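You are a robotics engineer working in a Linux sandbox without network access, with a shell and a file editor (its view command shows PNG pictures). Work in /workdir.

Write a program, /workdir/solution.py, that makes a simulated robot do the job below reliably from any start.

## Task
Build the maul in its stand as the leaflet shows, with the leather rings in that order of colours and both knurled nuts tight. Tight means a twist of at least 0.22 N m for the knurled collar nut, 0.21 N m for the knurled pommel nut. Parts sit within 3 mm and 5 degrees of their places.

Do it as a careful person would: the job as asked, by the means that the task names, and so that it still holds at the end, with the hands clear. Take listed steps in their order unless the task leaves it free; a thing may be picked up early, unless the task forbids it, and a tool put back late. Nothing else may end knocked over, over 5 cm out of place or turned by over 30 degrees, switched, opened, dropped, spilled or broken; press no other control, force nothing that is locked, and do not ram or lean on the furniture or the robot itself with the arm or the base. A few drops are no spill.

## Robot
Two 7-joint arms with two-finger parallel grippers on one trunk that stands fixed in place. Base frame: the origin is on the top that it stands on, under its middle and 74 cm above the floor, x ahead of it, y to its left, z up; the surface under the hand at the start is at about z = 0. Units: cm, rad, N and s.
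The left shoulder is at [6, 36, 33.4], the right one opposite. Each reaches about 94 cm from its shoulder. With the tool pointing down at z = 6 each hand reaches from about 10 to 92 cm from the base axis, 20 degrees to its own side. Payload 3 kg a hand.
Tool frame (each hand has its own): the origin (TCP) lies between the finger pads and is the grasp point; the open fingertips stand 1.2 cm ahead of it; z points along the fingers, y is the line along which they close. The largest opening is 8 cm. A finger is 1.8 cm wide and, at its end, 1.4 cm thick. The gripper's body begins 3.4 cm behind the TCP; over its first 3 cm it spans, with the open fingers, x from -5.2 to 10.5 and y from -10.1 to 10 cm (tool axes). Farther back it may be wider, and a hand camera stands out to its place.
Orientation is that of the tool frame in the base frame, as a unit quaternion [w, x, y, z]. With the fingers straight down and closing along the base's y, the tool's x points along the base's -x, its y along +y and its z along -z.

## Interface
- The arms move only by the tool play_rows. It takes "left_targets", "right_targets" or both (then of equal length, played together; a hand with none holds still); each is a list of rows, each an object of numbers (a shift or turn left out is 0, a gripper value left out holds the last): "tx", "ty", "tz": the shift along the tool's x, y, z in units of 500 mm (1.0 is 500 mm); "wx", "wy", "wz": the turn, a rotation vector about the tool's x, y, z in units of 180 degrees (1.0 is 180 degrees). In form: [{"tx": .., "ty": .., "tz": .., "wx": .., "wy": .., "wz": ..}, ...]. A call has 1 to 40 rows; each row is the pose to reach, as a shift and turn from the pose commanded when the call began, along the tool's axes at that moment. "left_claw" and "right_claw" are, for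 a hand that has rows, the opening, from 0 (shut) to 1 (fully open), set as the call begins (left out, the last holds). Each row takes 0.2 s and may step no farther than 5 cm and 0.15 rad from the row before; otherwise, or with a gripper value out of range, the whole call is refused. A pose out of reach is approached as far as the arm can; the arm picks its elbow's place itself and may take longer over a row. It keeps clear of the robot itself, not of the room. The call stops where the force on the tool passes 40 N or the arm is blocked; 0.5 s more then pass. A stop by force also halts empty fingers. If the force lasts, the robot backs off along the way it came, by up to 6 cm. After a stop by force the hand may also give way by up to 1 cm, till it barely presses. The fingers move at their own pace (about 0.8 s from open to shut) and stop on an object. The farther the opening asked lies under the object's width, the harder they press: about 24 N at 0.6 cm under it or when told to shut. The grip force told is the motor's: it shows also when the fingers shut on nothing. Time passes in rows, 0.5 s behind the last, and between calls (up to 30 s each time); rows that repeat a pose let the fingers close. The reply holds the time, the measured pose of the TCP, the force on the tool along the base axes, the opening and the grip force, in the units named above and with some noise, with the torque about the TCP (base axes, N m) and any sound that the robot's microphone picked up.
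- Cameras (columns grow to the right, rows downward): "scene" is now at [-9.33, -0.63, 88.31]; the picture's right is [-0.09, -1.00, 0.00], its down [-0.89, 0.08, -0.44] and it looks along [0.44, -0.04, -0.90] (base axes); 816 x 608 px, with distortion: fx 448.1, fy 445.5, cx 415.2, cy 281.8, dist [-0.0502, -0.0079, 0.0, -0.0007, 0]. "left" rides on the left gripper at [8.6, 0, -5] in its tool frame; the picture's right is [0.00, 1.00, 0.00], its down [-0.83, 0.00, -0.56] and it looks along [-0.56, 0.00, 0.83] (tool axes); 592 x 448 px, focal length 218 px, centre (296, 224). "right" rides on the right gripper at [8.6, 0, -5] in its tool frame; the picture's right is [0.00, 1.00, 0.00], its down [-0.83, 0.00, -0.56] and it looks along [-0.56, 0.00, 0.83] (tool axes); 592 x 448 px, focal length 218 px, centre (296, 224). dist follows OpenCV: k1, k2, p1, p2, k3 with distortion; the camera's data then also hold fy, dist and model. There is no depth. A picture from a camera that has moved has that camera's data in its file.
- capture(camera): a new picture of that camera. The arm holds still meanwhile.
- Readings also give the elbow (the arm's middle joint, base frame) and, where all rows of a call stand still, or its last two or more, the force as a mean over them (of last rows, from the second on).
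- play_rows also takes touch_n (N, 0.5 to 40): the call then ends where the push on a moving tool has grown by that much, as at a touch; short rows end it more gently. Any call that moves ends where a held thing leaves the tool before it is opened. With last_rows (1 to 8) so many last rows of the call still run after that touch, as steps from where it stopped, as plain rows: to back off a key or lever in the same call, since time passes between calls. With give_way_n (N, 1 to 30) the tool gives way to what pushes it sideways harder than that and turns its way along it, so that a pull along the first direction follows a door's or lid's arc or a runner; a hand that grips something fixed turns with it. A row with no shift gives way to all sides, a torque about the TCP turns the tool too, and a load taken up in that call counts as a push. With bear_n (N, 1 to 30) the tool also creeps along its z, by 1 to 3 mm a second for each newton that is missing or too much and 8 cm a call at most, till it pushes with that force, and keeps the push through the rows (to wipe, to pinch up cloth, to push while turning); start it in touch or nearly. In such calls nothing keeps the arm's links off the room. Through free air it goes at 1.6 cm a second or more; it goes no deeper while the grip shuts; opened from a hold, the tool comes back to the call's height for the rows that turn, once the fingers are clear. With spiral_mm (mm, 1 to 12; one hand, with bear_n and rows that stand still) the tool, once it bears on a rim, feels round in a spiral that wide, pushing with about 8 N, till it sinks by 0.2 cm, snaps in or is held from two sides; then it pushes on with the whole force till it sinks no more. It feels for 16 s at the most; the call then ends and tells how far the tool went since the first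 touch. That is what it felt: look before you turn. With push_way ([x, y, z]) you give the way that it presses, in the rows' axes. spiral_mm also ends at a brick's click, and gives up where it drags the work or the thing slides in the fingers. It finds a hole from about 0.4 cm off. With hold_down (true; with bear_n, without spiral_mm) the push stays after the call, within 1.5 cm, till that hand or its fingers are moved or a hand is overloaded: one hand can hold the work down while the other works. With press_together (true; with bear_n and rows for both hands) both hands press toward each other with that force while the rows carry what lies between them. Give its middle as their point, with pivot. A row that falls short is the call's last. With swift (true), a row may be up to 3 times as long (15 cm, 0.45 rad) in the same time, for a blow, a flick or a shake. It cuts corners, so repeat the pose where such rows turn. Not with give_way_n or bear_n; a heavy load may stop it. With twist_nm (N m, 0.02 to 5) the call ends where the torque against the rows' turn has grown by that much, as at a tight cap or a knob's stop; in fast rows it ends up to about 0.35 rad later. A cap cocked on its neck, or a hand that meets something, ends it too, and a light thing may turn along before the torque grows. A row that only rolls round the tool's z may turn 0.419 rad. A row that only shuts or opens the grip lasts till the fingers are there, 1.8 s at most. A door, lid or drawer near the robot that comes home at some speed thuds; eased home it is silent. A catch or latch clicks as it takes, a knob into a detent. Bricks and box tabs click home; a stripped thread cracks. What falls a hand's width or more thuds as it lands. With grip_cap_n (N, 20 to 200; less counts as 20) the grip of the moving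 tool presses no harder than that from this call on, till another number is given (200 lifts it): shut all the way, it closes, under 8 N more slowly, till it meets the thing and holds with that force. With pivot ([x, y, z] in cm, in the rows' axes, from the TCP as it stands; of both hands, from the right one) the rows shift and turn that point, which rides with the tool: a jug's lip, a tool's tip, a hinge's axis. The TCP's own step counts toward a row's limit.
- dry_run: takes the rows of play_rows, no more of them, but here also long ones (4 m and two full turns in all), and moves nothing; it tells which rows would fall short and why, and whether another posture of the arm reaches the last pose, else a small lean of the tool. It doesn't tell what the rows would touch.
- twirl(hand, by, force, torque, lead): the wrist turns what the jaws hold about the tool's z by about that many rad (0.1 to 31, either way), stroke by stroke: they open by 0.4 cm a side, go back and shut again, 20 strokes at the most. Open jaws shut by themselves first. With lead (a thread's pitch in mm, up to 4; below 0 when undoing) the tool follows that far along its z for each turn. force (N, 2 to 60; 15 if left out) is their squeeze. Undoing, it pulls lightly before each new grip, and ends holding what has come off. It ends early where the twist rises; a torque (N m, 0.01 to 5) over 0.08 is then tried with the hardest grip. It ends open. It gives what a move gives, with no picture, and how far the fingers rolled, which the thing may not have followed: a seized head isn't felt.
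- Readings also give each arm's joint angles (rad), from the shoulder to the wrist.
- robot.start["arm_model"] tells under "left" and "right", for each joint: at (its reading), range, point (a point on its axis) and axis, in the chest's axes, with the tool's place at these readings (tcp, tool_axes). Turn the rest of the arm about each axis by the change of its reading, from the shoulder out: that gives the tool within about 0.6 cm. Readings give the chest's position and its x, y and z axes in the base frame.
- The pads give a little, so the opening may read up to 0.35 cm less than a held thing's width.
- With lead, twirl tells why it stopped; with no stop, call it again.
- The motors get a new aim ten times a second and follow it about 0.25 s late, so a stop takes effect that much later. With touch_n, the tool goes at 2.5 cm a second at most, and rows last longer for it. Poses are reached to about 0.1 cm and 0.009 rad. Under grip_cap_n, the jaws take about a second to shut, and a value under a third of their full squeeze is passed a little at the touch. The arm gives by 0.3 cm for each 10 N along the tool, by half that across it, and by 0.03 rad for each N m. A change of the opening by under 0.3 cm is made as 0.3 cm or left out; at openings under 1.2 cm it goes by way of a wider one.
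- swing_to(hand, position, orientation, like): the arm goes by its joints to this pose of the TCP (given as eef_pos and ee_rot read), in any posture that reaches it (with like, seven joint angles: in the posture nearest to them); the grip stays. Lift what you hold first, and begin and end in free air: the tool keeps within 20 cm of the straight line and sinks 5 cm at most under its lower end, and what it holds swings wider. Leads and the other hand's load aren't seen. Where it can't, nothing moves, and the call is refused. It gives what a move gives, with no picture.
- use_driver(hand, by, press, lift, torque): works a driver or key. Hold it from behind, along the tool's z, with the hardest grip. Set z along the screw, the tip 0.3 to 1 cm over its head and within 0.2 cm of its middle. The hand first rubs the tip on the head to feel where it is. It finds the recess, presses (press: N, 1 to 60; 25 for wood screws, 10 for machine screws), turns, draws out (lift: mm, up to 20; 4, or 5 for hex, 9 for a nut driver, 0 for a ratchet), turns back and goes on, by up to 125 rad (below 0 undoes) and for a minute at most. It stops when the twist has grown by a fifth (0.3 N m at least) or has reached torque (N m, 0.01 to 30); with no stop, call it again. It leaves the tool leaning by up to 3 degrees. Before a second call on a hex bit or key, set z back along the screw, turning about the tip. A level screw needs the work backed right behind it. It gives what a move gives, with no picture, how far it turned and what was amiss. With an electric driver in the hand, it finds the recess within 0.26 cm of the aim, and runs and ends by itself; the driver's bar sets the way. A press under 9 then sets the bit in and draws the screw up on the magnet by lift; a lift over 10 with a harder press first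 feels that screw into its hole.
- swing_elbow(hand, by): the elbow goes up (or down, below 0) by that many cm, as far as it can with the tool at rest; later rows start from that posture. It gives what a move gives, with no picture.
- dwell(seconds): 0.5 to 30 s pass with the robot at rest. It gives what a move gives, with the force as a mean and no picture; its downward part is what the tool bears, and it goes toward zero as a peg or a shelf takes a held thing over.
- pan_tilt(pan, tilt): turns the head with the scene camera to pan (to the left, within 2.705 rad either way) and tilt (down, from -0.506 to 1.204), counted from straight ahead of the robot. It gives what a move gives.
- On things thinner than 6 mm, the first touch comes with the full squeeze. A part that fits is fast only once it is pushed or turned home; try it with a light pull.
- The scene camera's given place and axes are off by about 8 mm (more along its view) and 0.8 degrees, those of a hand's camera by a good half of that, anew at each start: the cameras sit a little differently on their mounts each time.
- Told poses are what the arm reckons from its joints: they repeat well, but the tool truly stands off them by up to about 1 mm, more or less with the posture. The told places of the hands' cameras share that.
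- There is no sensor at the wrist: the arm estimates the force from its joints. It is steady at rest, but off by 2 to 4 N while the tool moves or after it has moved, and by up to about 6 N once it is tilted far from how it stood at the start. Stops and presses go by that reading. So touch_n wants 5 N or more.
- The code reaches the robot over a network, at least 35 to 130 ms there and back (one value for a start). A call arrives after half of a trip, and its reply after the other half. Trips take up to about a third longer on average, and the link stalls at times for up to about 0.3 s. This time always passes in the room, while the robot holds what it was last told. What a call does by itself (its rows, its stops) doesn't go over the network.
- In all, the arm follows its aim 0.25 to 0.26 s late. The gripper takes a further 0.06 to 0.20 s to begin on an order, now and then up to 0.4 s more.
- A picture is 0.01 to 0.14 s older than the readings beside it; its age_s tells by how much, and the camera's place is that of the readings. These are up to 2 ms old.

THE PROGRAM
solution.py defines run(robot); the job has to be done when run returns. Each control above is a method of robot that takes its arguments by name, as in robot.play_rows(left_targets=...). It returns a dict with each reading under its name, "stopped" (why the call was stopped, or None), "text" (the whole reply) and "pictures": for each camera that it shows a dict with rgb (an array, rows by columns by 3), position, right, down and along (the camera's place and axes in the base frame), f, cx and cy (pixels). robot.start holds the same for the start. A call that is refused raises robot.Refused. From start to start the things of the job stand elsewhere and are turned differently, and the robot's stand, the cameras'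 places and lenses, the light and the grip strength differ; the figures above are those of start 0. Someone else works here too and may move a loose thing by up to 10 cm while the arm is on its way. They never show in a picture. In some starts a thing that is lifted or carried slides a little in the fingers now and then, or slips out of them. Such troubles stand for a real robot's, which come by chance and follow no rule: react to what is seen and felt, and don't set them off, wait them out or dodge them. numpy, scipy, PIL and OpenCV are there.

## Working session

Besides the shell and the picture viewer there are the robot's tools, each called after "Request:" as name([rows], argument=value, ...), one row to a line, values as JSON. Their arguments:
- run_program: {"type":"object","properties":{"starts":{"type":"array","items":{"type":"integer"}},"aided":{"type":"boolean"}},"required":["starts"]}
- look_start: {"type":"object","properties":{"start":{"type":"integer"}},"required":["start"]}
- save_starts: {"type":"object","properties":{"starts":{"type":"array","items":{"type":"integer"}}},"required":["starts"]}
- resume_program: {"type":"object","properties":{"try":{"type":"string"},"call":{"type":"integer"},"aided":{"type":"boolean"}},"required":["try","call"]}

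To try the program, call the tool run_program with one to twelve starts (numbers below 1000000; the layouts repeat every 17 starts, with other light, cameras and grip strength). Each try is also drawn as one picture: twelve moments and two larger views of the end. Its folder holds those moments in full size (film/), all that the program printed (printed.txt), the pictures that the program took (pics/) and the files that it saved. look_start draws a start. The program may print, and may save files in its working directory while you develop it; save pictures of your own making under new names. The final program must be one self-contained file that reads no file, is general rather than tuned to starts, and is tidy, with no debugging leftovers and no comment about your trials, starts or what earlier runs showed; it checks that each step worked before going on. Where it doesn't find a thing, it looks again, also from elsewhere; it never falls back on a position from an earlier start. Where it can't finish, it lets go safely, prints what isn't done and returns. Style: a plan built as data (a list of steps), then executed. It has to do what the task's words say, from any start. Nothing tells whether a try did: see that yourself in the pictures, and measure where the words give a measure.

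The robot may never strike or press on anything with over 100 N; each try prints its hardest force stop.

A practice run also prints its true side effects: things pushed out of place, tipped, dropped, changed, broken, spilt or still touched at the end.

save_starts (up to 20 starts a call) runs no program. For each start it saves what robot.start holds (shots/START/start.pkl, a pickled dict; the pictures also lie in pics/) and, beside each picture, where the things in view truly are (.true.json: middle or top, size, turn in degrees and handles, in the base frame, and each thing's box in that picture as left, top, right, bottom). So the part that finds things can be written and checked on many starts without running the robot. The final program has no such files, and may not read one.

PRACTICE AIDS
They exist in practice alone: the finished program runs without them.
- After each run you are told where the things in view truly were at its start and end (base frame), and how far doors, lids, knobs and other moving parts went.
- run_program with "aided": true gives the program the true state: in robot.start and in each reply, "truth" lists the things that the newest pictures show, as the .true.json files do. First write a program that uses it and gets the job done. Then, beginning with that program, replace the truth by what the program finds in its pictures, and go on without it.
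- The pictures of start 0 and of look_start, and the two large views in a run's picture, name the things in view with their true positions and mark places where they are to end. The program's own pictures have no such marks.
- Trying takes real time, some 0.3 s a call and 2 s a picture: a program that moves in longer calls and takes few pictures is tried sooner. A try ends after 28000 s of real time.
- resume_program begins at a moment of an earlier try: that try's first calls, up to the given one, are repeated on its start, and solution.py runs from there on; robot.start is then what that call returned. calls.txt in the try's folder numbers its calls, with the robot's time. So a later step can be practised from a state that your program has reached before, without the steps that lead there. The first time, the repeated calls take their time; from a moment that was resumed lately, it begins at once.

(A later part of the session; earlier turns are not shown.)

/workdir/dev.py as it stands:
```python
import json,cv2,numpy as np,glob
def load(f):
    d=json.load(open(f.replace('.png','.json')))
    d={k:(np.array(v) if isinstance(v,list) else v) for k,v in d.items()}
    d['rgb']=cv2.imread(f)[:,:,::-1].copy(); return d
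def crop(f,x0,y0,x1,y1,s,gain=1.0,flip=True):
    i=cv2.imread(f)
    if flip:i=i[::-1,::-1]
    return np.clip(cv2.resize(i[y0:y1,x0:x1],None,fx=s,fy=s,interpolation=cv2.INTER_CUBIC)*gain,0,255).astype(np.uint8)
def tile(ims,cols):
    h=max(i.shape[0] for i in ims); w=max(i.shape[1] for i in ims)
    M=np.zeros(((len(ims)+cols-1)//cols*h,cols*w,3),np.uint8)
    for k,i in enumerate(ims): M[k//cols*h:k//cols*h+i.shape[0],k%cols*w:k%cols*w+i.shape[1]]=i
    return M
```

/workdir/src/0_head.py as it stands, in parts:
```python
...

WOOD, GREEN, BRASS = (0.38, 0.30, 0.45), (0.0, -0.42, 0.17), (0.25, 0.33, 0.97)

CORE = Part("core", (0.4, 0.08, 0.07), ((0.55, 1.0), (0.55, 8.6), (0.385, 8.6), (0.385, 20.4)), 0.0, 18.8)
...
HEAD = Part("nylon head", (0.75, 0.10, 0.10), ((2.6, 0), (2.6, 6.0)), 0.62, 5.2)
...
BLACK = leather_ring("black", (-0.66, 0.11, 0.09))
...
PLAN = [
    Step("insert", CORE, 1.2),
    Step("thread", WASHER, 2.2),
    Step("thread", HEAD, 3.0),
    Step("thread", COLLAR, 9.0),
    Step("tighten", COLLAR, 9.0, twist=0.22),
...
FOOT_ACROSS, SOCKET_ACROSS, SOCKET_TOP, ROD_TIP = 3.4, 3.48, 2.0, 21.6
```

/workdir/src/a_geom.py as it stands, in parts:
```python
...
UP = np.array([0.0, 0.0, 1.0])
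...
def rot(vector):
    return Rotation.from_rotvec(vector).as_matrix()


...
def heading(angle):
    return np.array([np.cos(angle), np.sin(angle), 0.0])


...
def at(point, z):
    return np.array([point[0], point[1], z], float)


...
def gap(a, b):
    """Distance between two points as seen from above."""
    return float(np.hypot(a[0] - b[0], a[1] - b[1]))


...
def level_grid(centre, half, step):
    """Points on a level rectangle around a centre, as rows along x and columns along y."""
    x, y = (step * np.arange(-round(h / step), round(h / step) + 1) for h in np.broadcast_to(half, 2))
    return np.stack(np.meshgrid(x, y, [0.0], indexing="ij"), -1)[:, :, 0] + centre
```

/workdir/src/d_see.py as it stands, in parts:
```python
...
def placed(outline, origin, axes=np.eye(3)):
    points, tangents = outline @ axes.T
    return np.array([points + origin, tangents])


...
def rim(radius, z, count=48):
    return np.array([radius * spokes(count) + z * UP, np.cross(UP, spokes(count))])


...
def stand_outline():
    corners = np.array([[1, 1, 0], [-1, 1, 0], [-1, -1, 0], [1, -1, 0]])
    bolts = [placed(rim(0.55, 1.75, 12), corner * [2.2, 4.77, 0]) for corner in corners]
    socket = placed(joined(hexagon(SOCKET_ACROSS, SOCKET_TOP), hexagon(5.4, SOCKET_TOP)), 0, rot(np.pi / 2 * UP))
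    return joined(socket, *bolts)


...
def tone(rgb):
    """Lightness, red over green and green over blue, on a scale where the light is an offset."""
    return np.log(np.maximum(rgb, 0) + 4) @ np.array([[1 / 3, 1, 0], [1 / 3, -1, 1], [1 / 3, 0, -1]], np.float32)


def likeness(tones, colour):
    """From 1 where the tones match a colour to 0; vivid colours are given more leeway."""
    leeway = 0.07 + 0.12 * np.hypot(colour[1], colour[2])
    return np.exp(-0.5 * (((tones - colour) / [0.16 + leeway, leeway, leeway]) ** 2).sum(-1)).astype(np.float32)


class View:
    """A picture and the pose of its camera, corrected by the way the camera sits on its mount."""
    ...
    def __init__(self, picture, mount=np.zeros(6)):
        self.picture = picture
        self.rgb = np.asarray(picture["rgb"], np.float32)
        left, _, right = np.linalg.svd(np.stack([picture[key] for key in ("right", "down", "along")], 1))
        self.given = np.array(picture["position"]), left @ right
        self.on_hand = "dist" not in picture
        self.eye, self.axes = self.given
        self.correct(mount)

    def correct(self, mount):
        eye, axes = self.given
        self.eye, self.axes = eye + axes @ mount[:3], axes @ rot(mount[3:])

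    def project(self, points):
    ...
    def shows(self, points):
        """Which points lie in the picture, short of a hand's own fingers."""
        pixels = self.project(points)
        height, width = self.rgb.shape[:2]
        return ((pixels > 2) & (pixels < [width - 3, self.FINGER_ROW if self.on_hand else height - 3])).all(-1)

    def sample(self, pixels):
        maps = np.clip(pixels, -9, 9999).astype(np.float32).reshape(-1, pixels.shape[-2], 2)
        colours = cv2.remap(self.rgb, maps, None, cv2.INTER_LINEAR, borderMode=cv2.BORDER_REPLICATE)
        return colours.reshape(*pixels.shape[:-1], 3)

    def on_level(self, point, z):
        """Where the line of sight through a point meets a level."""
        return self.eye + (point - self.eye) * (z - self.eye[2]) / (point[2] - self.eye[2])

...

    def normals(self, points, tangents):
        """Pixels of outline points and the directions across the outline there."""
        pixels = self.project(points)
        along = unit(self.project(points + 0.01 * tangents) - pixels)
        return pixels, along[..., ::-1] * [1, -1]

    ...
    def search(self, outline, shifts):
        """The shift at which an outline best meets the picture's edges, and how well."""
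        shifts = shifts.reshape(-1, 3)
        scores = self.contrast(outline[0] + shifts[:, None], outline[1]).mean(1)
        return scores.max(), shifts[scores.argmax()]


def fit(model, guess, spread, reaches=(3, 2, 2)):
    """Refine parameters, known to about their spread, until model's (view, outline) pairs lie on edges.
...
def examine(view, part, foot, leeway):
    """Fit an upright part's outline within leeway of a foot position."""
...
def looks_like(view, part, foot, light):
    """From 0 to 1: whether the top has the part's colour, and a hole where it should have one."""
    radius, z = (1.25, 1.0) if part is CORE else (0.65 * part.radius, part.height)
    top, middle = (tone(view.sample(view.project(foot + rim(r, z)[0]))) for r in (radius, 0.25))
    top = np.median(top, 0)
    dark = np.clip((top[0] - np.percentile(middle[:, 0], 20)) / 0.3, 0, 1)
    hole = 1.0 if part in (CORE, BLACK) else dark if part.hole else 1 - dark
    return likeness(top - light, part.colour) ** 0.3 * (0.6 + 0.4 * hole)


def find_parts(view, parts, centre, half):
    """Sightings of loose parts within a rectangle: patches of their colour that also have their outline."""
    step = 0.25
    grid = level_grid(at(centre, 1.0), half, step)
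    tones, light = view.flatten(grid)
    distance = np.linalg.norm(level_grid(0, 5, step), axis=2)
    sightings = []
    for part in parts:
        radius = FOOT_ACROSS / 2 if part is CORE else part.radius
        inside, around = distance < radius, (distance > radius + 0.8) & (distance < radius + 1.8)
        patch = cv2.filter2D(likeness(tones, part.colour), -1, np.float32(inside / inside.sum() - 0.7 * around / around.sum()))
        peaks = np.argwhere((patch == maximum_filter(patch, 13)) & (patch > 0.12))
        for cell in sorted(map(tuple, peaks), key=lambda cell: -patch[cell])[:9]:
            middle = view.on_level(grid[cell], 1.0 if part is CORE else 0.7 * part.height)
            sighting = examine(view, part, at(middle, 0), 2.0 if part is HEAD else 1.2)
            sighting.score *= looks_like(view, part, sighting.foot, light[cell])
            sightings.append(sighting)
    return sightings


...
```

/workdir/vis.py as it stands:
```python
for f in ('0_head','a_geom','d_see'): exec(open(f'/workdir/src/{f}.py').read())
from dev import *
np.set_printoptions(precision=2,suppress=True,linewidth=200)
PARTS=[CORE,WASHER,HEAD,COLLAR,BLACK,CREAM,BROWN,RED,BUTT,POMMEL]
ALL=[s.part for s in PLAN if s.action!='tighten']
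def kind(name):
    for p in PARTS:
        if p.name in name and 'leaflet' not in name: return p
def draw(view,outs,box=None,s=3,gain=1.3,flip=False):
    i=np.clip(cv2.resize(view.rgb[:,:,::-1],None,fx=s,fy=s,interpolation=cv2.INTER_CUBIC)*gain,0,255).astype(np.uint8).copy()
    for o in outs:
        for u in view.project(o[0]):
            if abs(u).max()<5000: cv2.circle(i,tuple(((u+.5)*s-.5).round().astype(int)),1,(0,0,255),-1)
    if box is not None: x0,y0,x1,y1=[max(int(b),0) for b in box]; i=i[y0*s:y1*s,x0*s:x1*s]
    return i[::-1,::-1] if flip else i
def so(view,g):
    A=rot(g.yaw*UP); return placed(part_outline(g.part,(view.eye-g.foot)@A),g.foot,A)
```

View /workdir/v/a.png

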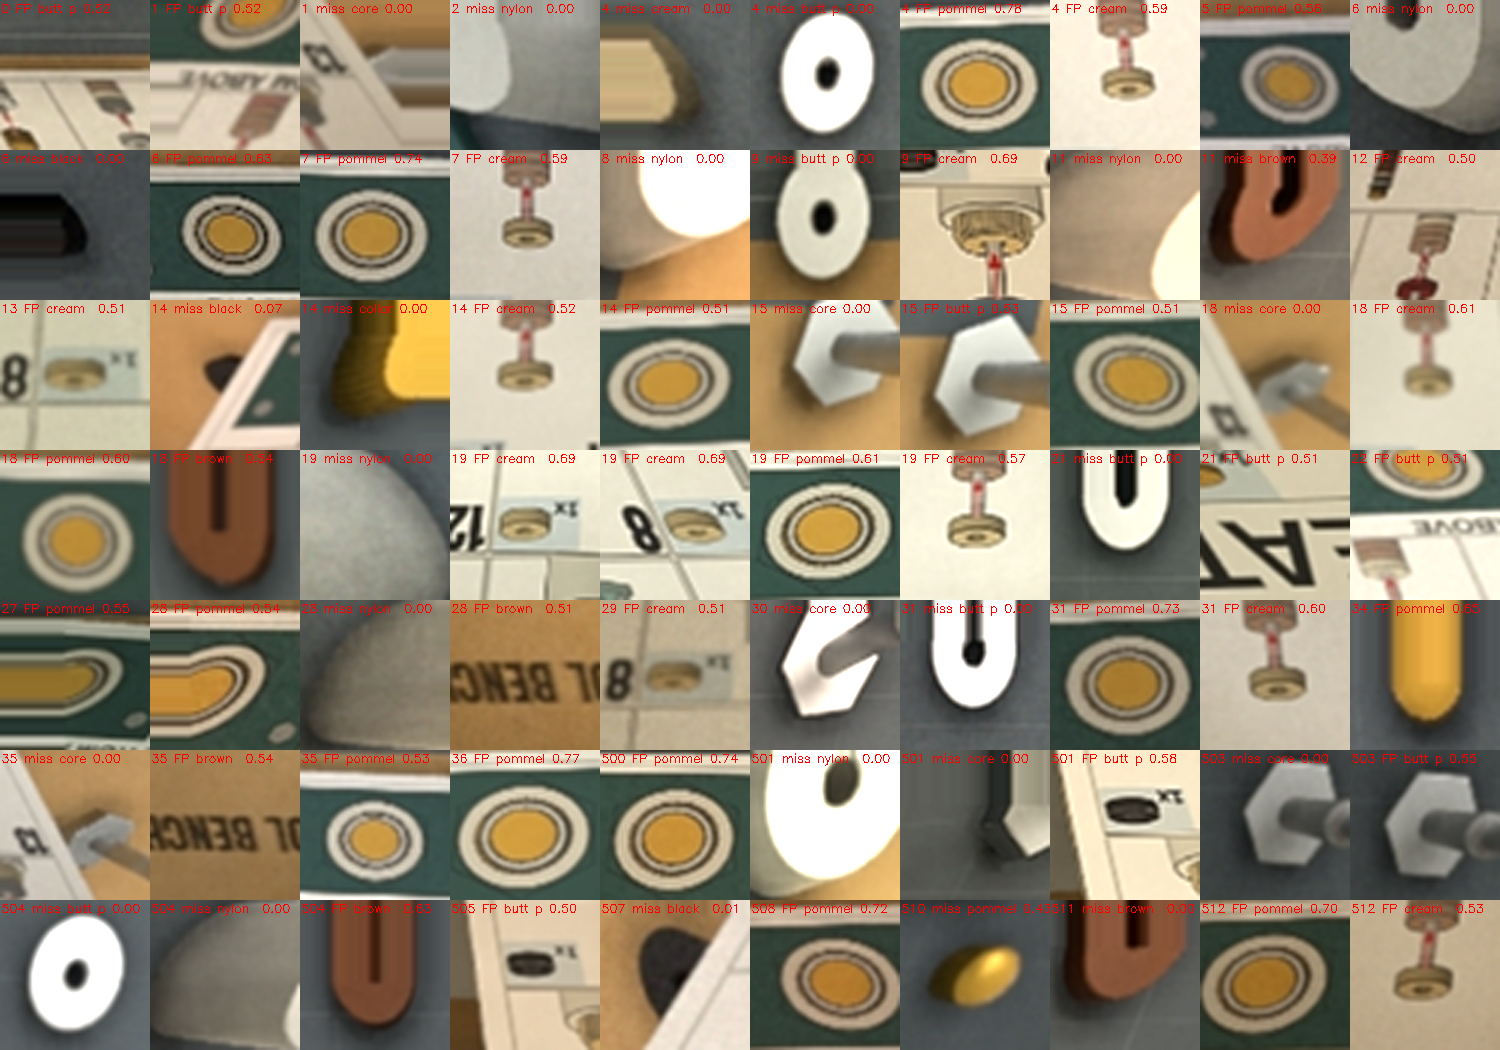

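```bash
cd /workdir
cat > solution.py <<'EOF'
def run(robot):
    for pan,tilt in ((-1.3,.6),(-2.3,.6),(1.5,.6),(2.5,.6)):
        robot.pan_tilt(pan=pan,tilt=tilt); robot.capture(camera='scene')
EOF
```

```text
(no output)
```

Request:
run_program(starts=[16], aided=true)

```text
start 16: the program ran to its end; ended at 10 s after 8 calls; force stops 0; side effects: none; picture: runs/036_start16/film.png
truly, at the start (base frame, cm): maul core middle [25.0, 52.8, 10.2], turned -45.0 degrees; wide brass washer middle [35.3, 70.4, 0.4], turned 66.0 degrees; nylon head middle [10.7, 63.7, 3.0], turned -74.0 degrees; black leather ring middle [39.4, 23.4, 0.5], turned 54.0 degrees; cream leather ring middle [37.9, 6.4, 0.5], turned 169.0 degrees; brown leather ring middle [27.2, 39.6, 0.5], turned -50.0 degrees; brown leather ring middle [41.9, 17.0, 0.5], turned -24.0 degrees; red leather ring middle [18.8, 48.1, 0.5], turned 73.0 degrees; brown leather ring middle [41.7, 50.8, 0.5], turned -127.0 degrees; brown leather ring middle [30.5, 28.3, 0.5], turned -105.0 degrees; cream leather ring middle [57.6, 14.8, 0.5], turned -126.0 degrees; black leather ring middle [13.6, 19.4, 0.5], turned 3.0 degrees; butt plate middle [38.5, 60.5, 0.4], turned 2.0 degrees; knurled collar nut middle [39.4, 32.7, 0.8], turned -146.0 degrees; knurled pommel nut middle [42.8, 70.7, 1.1], turned 150.0 degrees; letter m type middle [43.0, -9.5, 1.3], turned -90.0 degrees
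truly, at the end (base frame, cm): maul core middle [25.0, 52.8, 10.2], turned -45.0 degrees; wide brass washer middle [35.3, 70.4, 0.4], turned 66.0 degrees; nylon head middle [10.7, 63.7, 3.0], turned -74.0 degrees; black leather ring middle [39.4, 23.4, 0.5], turned 54.0 degrees; cream leather ring middle [37.9, 6.4, 0.5], turned 169.0 degrees; brown leather ring middle [27.2, 39.6, 0.5], turned -50.0 degrees; brown leather ring middle [41.9, 17.0, 0.5], turned -24.0 degrees; red leather ring middle [18.8, 48.1, 0.5], turned 73.0 degrees; brown leather ring middle [41.7, 50.8, 0.5], turned -127.0 degrees; brown leather ring middle [30.5, 28.3, 0.5], turned -105.0 degrees; cream leather ring middle [57.6, 14.8, 0.5], turned -126.0 degrees; butt plate middle [38.5, 60.5, 0.4], turned 2.0 degrees; knurled collar nut middle [39.4, 32.7, 0.8], turned -146.0 degrees; knurled pommel nut middle [42.8, 70.7, 1.1], turned 150.0 degrees; letter m type middle [43.0, -9.5, 1.3], turned -90.0 degrees; letter r type middle [43.0, -15.5, 1.3], turned -90.0 degrees
```

```bash
cd /workdir && ls runs | tail -5; python3 -c "
from dev import *
F=sorted(glob.glob('runs/036_start16/pics/*scene.png')); print(F)
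cv2.imwrite('v/a.png',tile([cv2.imread(f) for f in F[-4:]],2))
print(json.load(open(F[-4].replace('.png','.json'))))"
```

```text
029_start1
030_start1
031_start1
032_start1
036_start16
['runs/036_start16/pics/000_scene.png', 'runs/036_start16/pics/002_scene.png', 'runs/036_start16/pics/004_scene.png', 'runs/036_start16/pics/006_scene.png', 'runs/036_start16/pics/008_scene.png']
{'position': [-13.41, -9.35, 92.58], 'right': [-0.9638, -0.2667, 0.0], 'down': [-0.1509, 0.5451, -0.8247], 'along': [0.22, -0.7948, -0.5656], 'f': 468.2, 'cx': 415.2, 'cy': 281.8, 'fy': 465.6, 'dist': [-0.0502, -0.0079, 0.0, -0.0007, 0], 'model': 'radial', 'age_s': 0.11}
```

View /workdir/v/a.png

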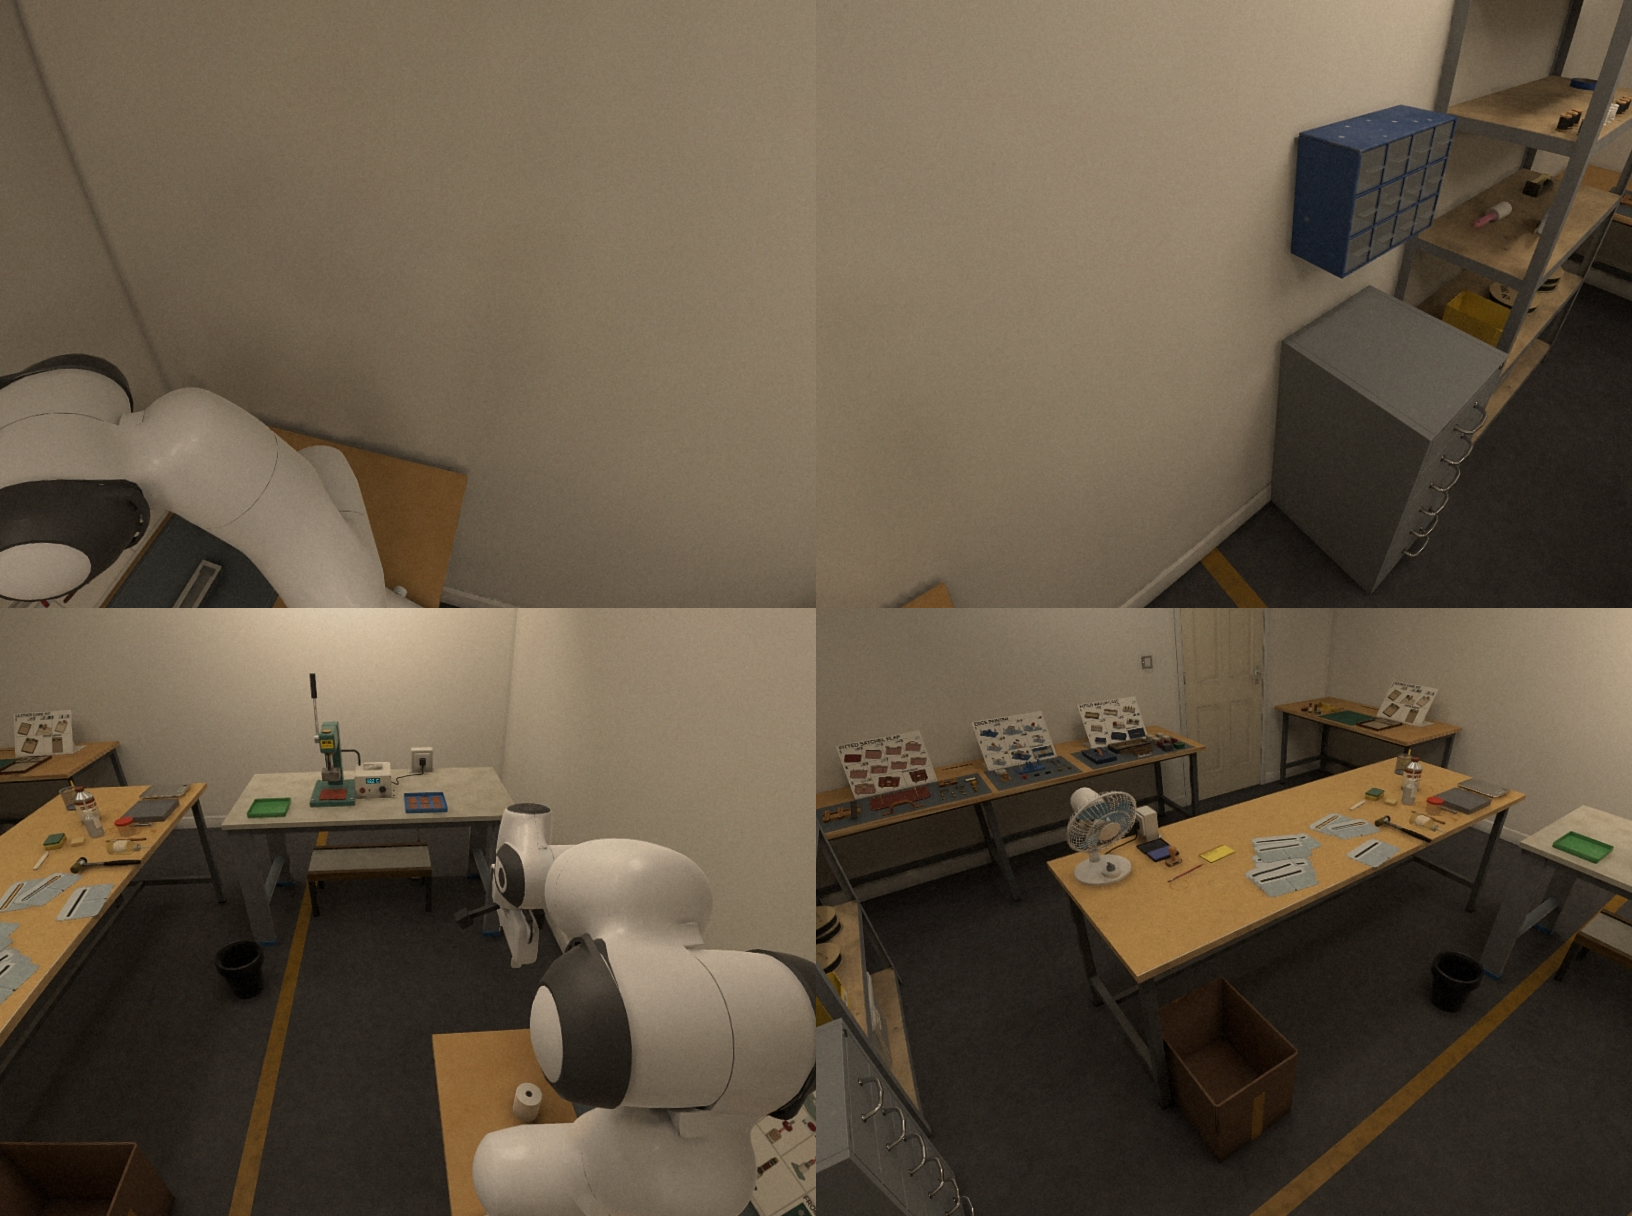

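```bash
cd /workdir
python3 - <<'EOF'
import pickle,os,numpy as np
P=[]
for s in os.listdir('/workdir/shots'):
    d=pickle.load(open(f'/workdir/shots/{s}/start.pkl','rb')); P.append(np.r_[d['left_eef_pos'],d['right_eef_pos'],d['head pan, tilt'],d['left_width']])
P=np.array(P); print(P.min(0),P.max(0)); print(d.keys()); print({k:type(v) for k,v in d['pictures']['scene'].items()})
EOF
grep -h "dry_run" -A1 runs/02*/printed.txt | head -5; grep -rn "dry_run" *.py | head
```

```text
[  6.76    7.67   24.52   44.22  -42.93   24.09   -0.127   0.93    7.99 ] [66.78  77.97  35.02  69.45  10.14  34.93   0.866  1.225  8.01 ]
dict_keys(['stopped', 'text', 'clock', 'left_eef_pos', 'left_ee_rot', 'left_force', 'left_moment', 'left_width', 'left_grip_force', 'left_joint angles', 'left_elbow', 'right_eef_pos', 'right_ee_rot', 'right_force', 'right_moment', 'right_width', 'right_grip_force', 'right_joint angles', 'right_elbow', 'chest position', 'chest axes', 'head pan, tilt', 'pictures', 'arm_model'])
{'position': <class 'numpy.ndarray'>, 'right': <class 'numpy.ndarray'>, 'down': <class 'numpy.ndarray'>, 'along': <class 'numpy.ndarray'>, 'f': <class 'float'>, 'cx': <class 'float'>, 'cy': <class 'float'>, 'fy': <class 'float'>, 'dist': <class 'numpy.ndarray'>, 'model': <class 'str'>, 'age_s': <class 'float'>, 'rgb': <class 'numpy.ndarray'>}
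```

```bash
cd /workdir && python3 - <<'EOF'
s=open('src/d_see.py').read()
s=s.replace('''    """From 1 where the tones match a colour to 0; vivid colours are given more leeway."""
    leeway = 0.07 + 0.12 * np.hypot(colour[1], colour[2])
    return np.exp(-0.5 * (((tones - colour) / [0.16 + leeway, leeway, leeway]) ** 2).sum(-1)).astype(np.float32)
''','''    """From 1 where the tones match a colour to 0; vivid colours get more leeway, and light ones may glare."""
    leeway = 0.07 + 0.12 * np.hypot(colour[1], colour[2])
    off = (tones - colour) / [0.16 + leeway, leeway, leeway]
    if colour[0] > 0.2:
        off[..., 0] *= np.where(off[..., 0] > 0, 0.35, 1)
    return np.exp(-0.5 * (off ** 2).sum(-1)).astype(np.float32)
''')
s=s.replace('''        self.on_hand = "dist" not in picture
        self.eye, self.axes = self.given
        self.correct(mount)
''','''        self.eye, self.axes = self.given
        self.correct(mount)
''')
s=s.replace('''        return ((pixels > 2) & (pixels < [width - 3, self.FINGER_ROW if self.on_hand else height - 3])).all(-1)
''','''        return ((pixels > 2) & (pixels < [width - 3, height - 3 if "dist" in self.picture else self.FINGER_ROW])).all(-1)
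''')
s=s.replace('''        colours = cv2.remap(self.rgb, maps, None, cv2.INTER_LINEAR, borderMode=cv2.BORDER_REPLICATE)
        return colours.reshape(*pixels.shape[:-1], 3)
''','''        return cv2.remap(self.rgb, maps, None, cv2.INTER_LINEAR).reshape(*pixels.shape[:-1], 3)

    def tones(self, points):
        return tone(self.sample(self.project(points)))
''')
a=s.index('    def on_level'); b=s.index('    def normals')
s=s[:a]+'''    def light(self, grid, seen):
        """The tone that the mat would have at each point of a level grid, as told by bare mat and wood."""
        tones = self.tones(grid)
        offsets = tones - np.where(tones[..., 1:].sum(-1, keepdims=True) > 0.35, WOOD, 0)
        light = np.array([4.2, -0.05, 0.02])
        for spread in ([0.7, 0.14, 0.18], [0.4, 0.06, 0.09]):
            bare = seen & (np.abs(offsets - light) < spread).all(-1)
            if bare.sum() > 50:
                light = np.median(offsets[bare], 0)
        blur = 3.0 / gap(grid[0, 0], grid[0, 1])
        weight, shade = (cv2.GaussianBlur(np.float32(bare * values), None, blur)
                         for values in (1, offsets[..., 0] - light[0]))
        return light + (shade / (weight + 0.05))[..., None] * [1, 0, 0]

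'''+s[b:]
s=s.replace("top, middle = (tone(view.sample(view.project(foot + rim(r, z)[0]))) for r in (radius, 0.25))","top, middle = (view.tones(foot + rim(r, z)[0]) for r in (radius, 0.25))")
s=s.replace('''    dark = np.clip((top[0] - np.percentile(middle[:, 0], 20)) / 0.3, 0, 1)
    hole = 1.0 if part in (CORE, BLACK) else dark if part.hole else 1 - dark
''','''    dark = (top[0] - np.percentile(middle[:, 0], 20)) / 0.3
    hole = 1.0 if part in (CORE, BLACK) else np.clip(dark if part.hole else 2 - dark, 0, 1)
''')
s=s[:s.index('def find_parts')]+'''def find_parts(view, parts, centre, half, leaflet):
    """Sightings of loose parts within a rectangle: patches of their colour that also have their outline."""
    step = 0.25
    grid = level_grid(at(centre, 0), half, step)
    light = view.light(grid, view.shows(grid) & ~leaflet.hides(view.eye, grid))
    distance = np.linalg.norm(level_grid(0, 5, step), axis=2)
    sightings = []
    for part in parts:
        radius, z = (FOOT_ACROSS / 2, 1.0) if part is CORE else (part.radius, 0.8 * part.height)
        tops = grid + z * UP
        seen = view.shows(tops) & ~leaflet.hides(view.eye, tops)
        inside, around = distance < radius, (distance > radius + 0.8) & (distance < radius + 1.8)
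        kernel = np.float32(inside / inside.sum() - 0.7 * around / around.sum())
        patch = cv2.filter2D(likeness(view.tones(tops) - light, part.colour) * seen, -1, kernel)
        peaks = np.argwhere((patch == maximum_filter(patch, 13)) & (patch > 0.12) & seen)
        for cell in sorted(map(tuple, peaks), key=lambda cell: -patch[cell])[:9]:
            sighting = examine(view, part, grid[cell], 2.4 if part is HEAD else 1.2)
            sighting.score *= looks_like(view, part, sighting.foot, light[cell])
            sightings.append(sighting)
    kept = []
    for sighting in sorted(sightings, key=lambda sighting: -sighting.score):
        if sighting.score > 0.55 and all(gap(sighting.foot, other.foot) > 2.6 for other in kept):
            kept.append(sighting)
    return kept


def find_stand(view, centre, half):
    """Where the green stand lies amid the mat, or None."""
    step = 0.4
    grid = level_grid(at(centre, 1.5), half, step)
    seen = view.shows(grid)
    tones = view.tones(grid) - view.light(grid, seen)
    size = np.abs(level_grid(0, 9, step))[..., :2]
    inside, near, far = ((size < np.add([3.3, 5.7], margin)).all(-1) for margin in (0, 1, 3))
    green, mat = (cv2.filter2D(likeness(tones, colour) * seen, -1, np.float32(mask / mask.sum()))
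                  for colour, mask in ((GREEN, inside), ((0, 0, 0), far & ~near)))
    score = green * np.minimum(mat, 0.4)
    cell = np.unravel_index(score.argmax(), score.shape)
    return at(grid[cell], 0) if score[cell] > 0.1 else None


def calibrate(views, stand, leeway, known=False):
    """How a camera sits on its mount and where the stand is, from views of the stand; and the fit's quality."""
    outline = stand_outline()

    def model(values):
        for view in views:
            view.correct(values[:6])
        return [(view, placed(outline, values[6:9], rot(values[9] * UP))) for view in views]

    def misses(values):
        pixels = [view.project(shape[0]) - mark for (view, shape), mark in zip(model(values), marks)]
        return np.append(np.concatenate(pixels) / 10, (values - guess) / spread)

    guess = np.array([0, 0, 0, 0, 0, 0, *stand, 0.0])
    spread = np.array([0.6] * 3 + [0.015] * 3 + ([0.01] * 4 if known else [3, 3, 0.1, 0.01]))
    marks = [view.project(shape[0] + view.search(shape, level_grid(0, leeway, 0.15))[1]) for view, shape in model(guess)]
    found, quality = fit(model, least_squares(misses, guess, x_scale=spread, loss="soft_l1").x, spread, (3, 3, 2, 2))
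    return found[:6], found[6:9], quality


@dataclass
class Leaflet:
    """The leaning board of instructions, whose drawings must not be taken for parts."""

    edge: np.ndarray  # middle of its lower edge
    yaw: float

    HALF_WIDTH, LENGTH, LEAN = 21.0, 30.6, np.pi / 6

    @property
    def axes(self):
        """Into the board, along its lower edge, and up its slope."""
        return rot(self.yaw * UP) @ rot([0, self.LEAN, 0])

    def hides(self, eye, points):
        eye, points = (eye - self.edge) @ self.axes, (points - self.edge) @ self.axes
        share = eye[0] / np.where(points[..., 0] == eye[0], 1e-6, eye[0] - points[..., 0])
        _, side, up = np.moveaxis(eye + share[..., None] * (points - eye), -1, 0)
        return (share > 0) & (share < 1) & (np.abs(side) < self.HALF_WIDTH + 0.5) & (up > -1) & (up < self.LENGTH + 1)

    def border(self, margin):
        """Points that lie a margin inside the board's lower edge and the lower ends of its sides."""
        side = self.HALF_WIDTH - margin
        points = [(0, y, margin) for y in np.linspace(-19, 19, 14)]
        points += [(0, y, z) for y in (-side, side) for z in np.linspace(2, 10, 5)]
        return np.array(points) @ self.axes.T + self.edge


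def find_leaflet(view, stand):
    """The leaflet behind the stand: paper inside its border and none outside."""
    ground = level_grid(stand, 25, 0.5)
    light = np.median(view.light(ground, view.shows(ground)), (0, 1))
    places = level_grid(stand + [16, 0, 0], (9, 18), 0.4).reshape(-1, 3)
    options = []
    for yaw in np.linspace(-0.2, 0.2, 17):
        inside, outside = (likeness(view.tones(Leaflet(places[:, None], yaw).border(margin)) - light, PAPER).mean(1)
                           for margin in (0.4, -0.4))
        options.append((np.max(inside - outside), Leaflet(places[np.argmax(inside - outside)], yaw)))
    score, leaflet = max(options, key=lambda option: option[0])
    return leaflet if score > 0.15 else None
'''
open('src/d_see.py','w').write(s)
s=open('src/0_head.py').read()
s=s.replace("WOOD, GREEN, BRASS = (0.38, 0.30, 0.45), (0.0, -0.42, 0.17), (0.25, 0.33, 0.97)","WOOD, PAPER, GREEN, BRASS = (0.38, 0.30, 0.45), (0.7, 0.11, 0.16), (0.0, -0.42, 0.17), (0.25, 0.33, 0.97)")
open('src/0_head.py','w').write(s)
EOF
cat > t18.py <<'EOF'
exec(open('vis.py').read())
import os,time
t0=time.time(); E=[]; C=[]
for s in sorted(map(int,os.listdir('shots'))):
    v=View(load(f'shots/{s}/pics/000_scene.png')); T=json.load(open(f'shots/{s}/pics/000_scene.true.json'))['things']
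    S=find_stand(v,(40,0),(32,70))
    if S is None: print(s,'no stand'); continue
    # register on truth boxes
    Q=[t for t in T if 'box' in t and 'leather ring' in t['name']]
    P=np.array([t['centre'] for t in Q]); U=np.array([[(t['box'][0]+t['box'][2])/2-.5,(t['box'][1]+t['box'][3])/2-.5] for t in Q])
    def f(m): v.correct(m); return np.r_[(v.project(P)-U).ravel(),m[:3]/.8,m[3:]/.014]
    v.correct(least_squares(f,np.zeros(6),loss='soft_l1').x); S=find_stand(v,(40,0),(32,70))
    L=find_leaflet(v,S); t=[t for t in T if t['name']=='maul leaflet'][0]; y=np.radians(t['yaw']+90)
    if L is None: print(s,'no leaflet'); continue
    e=np.r_[(L.edge-(np.array(t['centre'])-9.65*heading(y)))[:2],np.degrees(L.yaw-y)]; E.append(e)
    if abs(e).max()>2: print(s,e)
    g=level_grid(S,20,.5); li=np.median(v.light(g,v.shows(g)),(0,1))
    C.append(np.r_[np.median(v.tones(L.border(.6)),0)-li,np.median(v.tones(level_grid(S+UP*1.2,(2.5,5),.3)),(0,1))-li])
print(time.time()-t0,np.median(E,0),np.std(E,0),np.median(C,0),np.std(C,0))
EOF
python3 t18.py
```

```text
16 no standTraceback (most recent call last):
  File "/workdir/t18.py", line 13, in <module>
    L=find_leaflet(v,S); t=[t for t in T if t['name']=='maul leaflet'][0]; y=np.radians(t['yaw']+90)
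                           ~~~~~~~~~~~~~~~~~~~~~~~~~~~~~~~~~~~~~~~~~~~^^^
IndexError: list index out of range
```

```bash
cd /workdir && sed -i "s/    # register on truth boxes/    if not any(t['name']=='maul leaflet' for t in T): continue/" t18.py && python3 t18.py
```

```text
16 no stand
33 no stand
32.920291900634766 [0.15 0.1  0.  ] [0.16 0.18 0.55] [ 0.8   0.1   0.09 -0.14 -0.29  0.09] [0.03 0.   0.01 0.03 0.01 0.  ]
```

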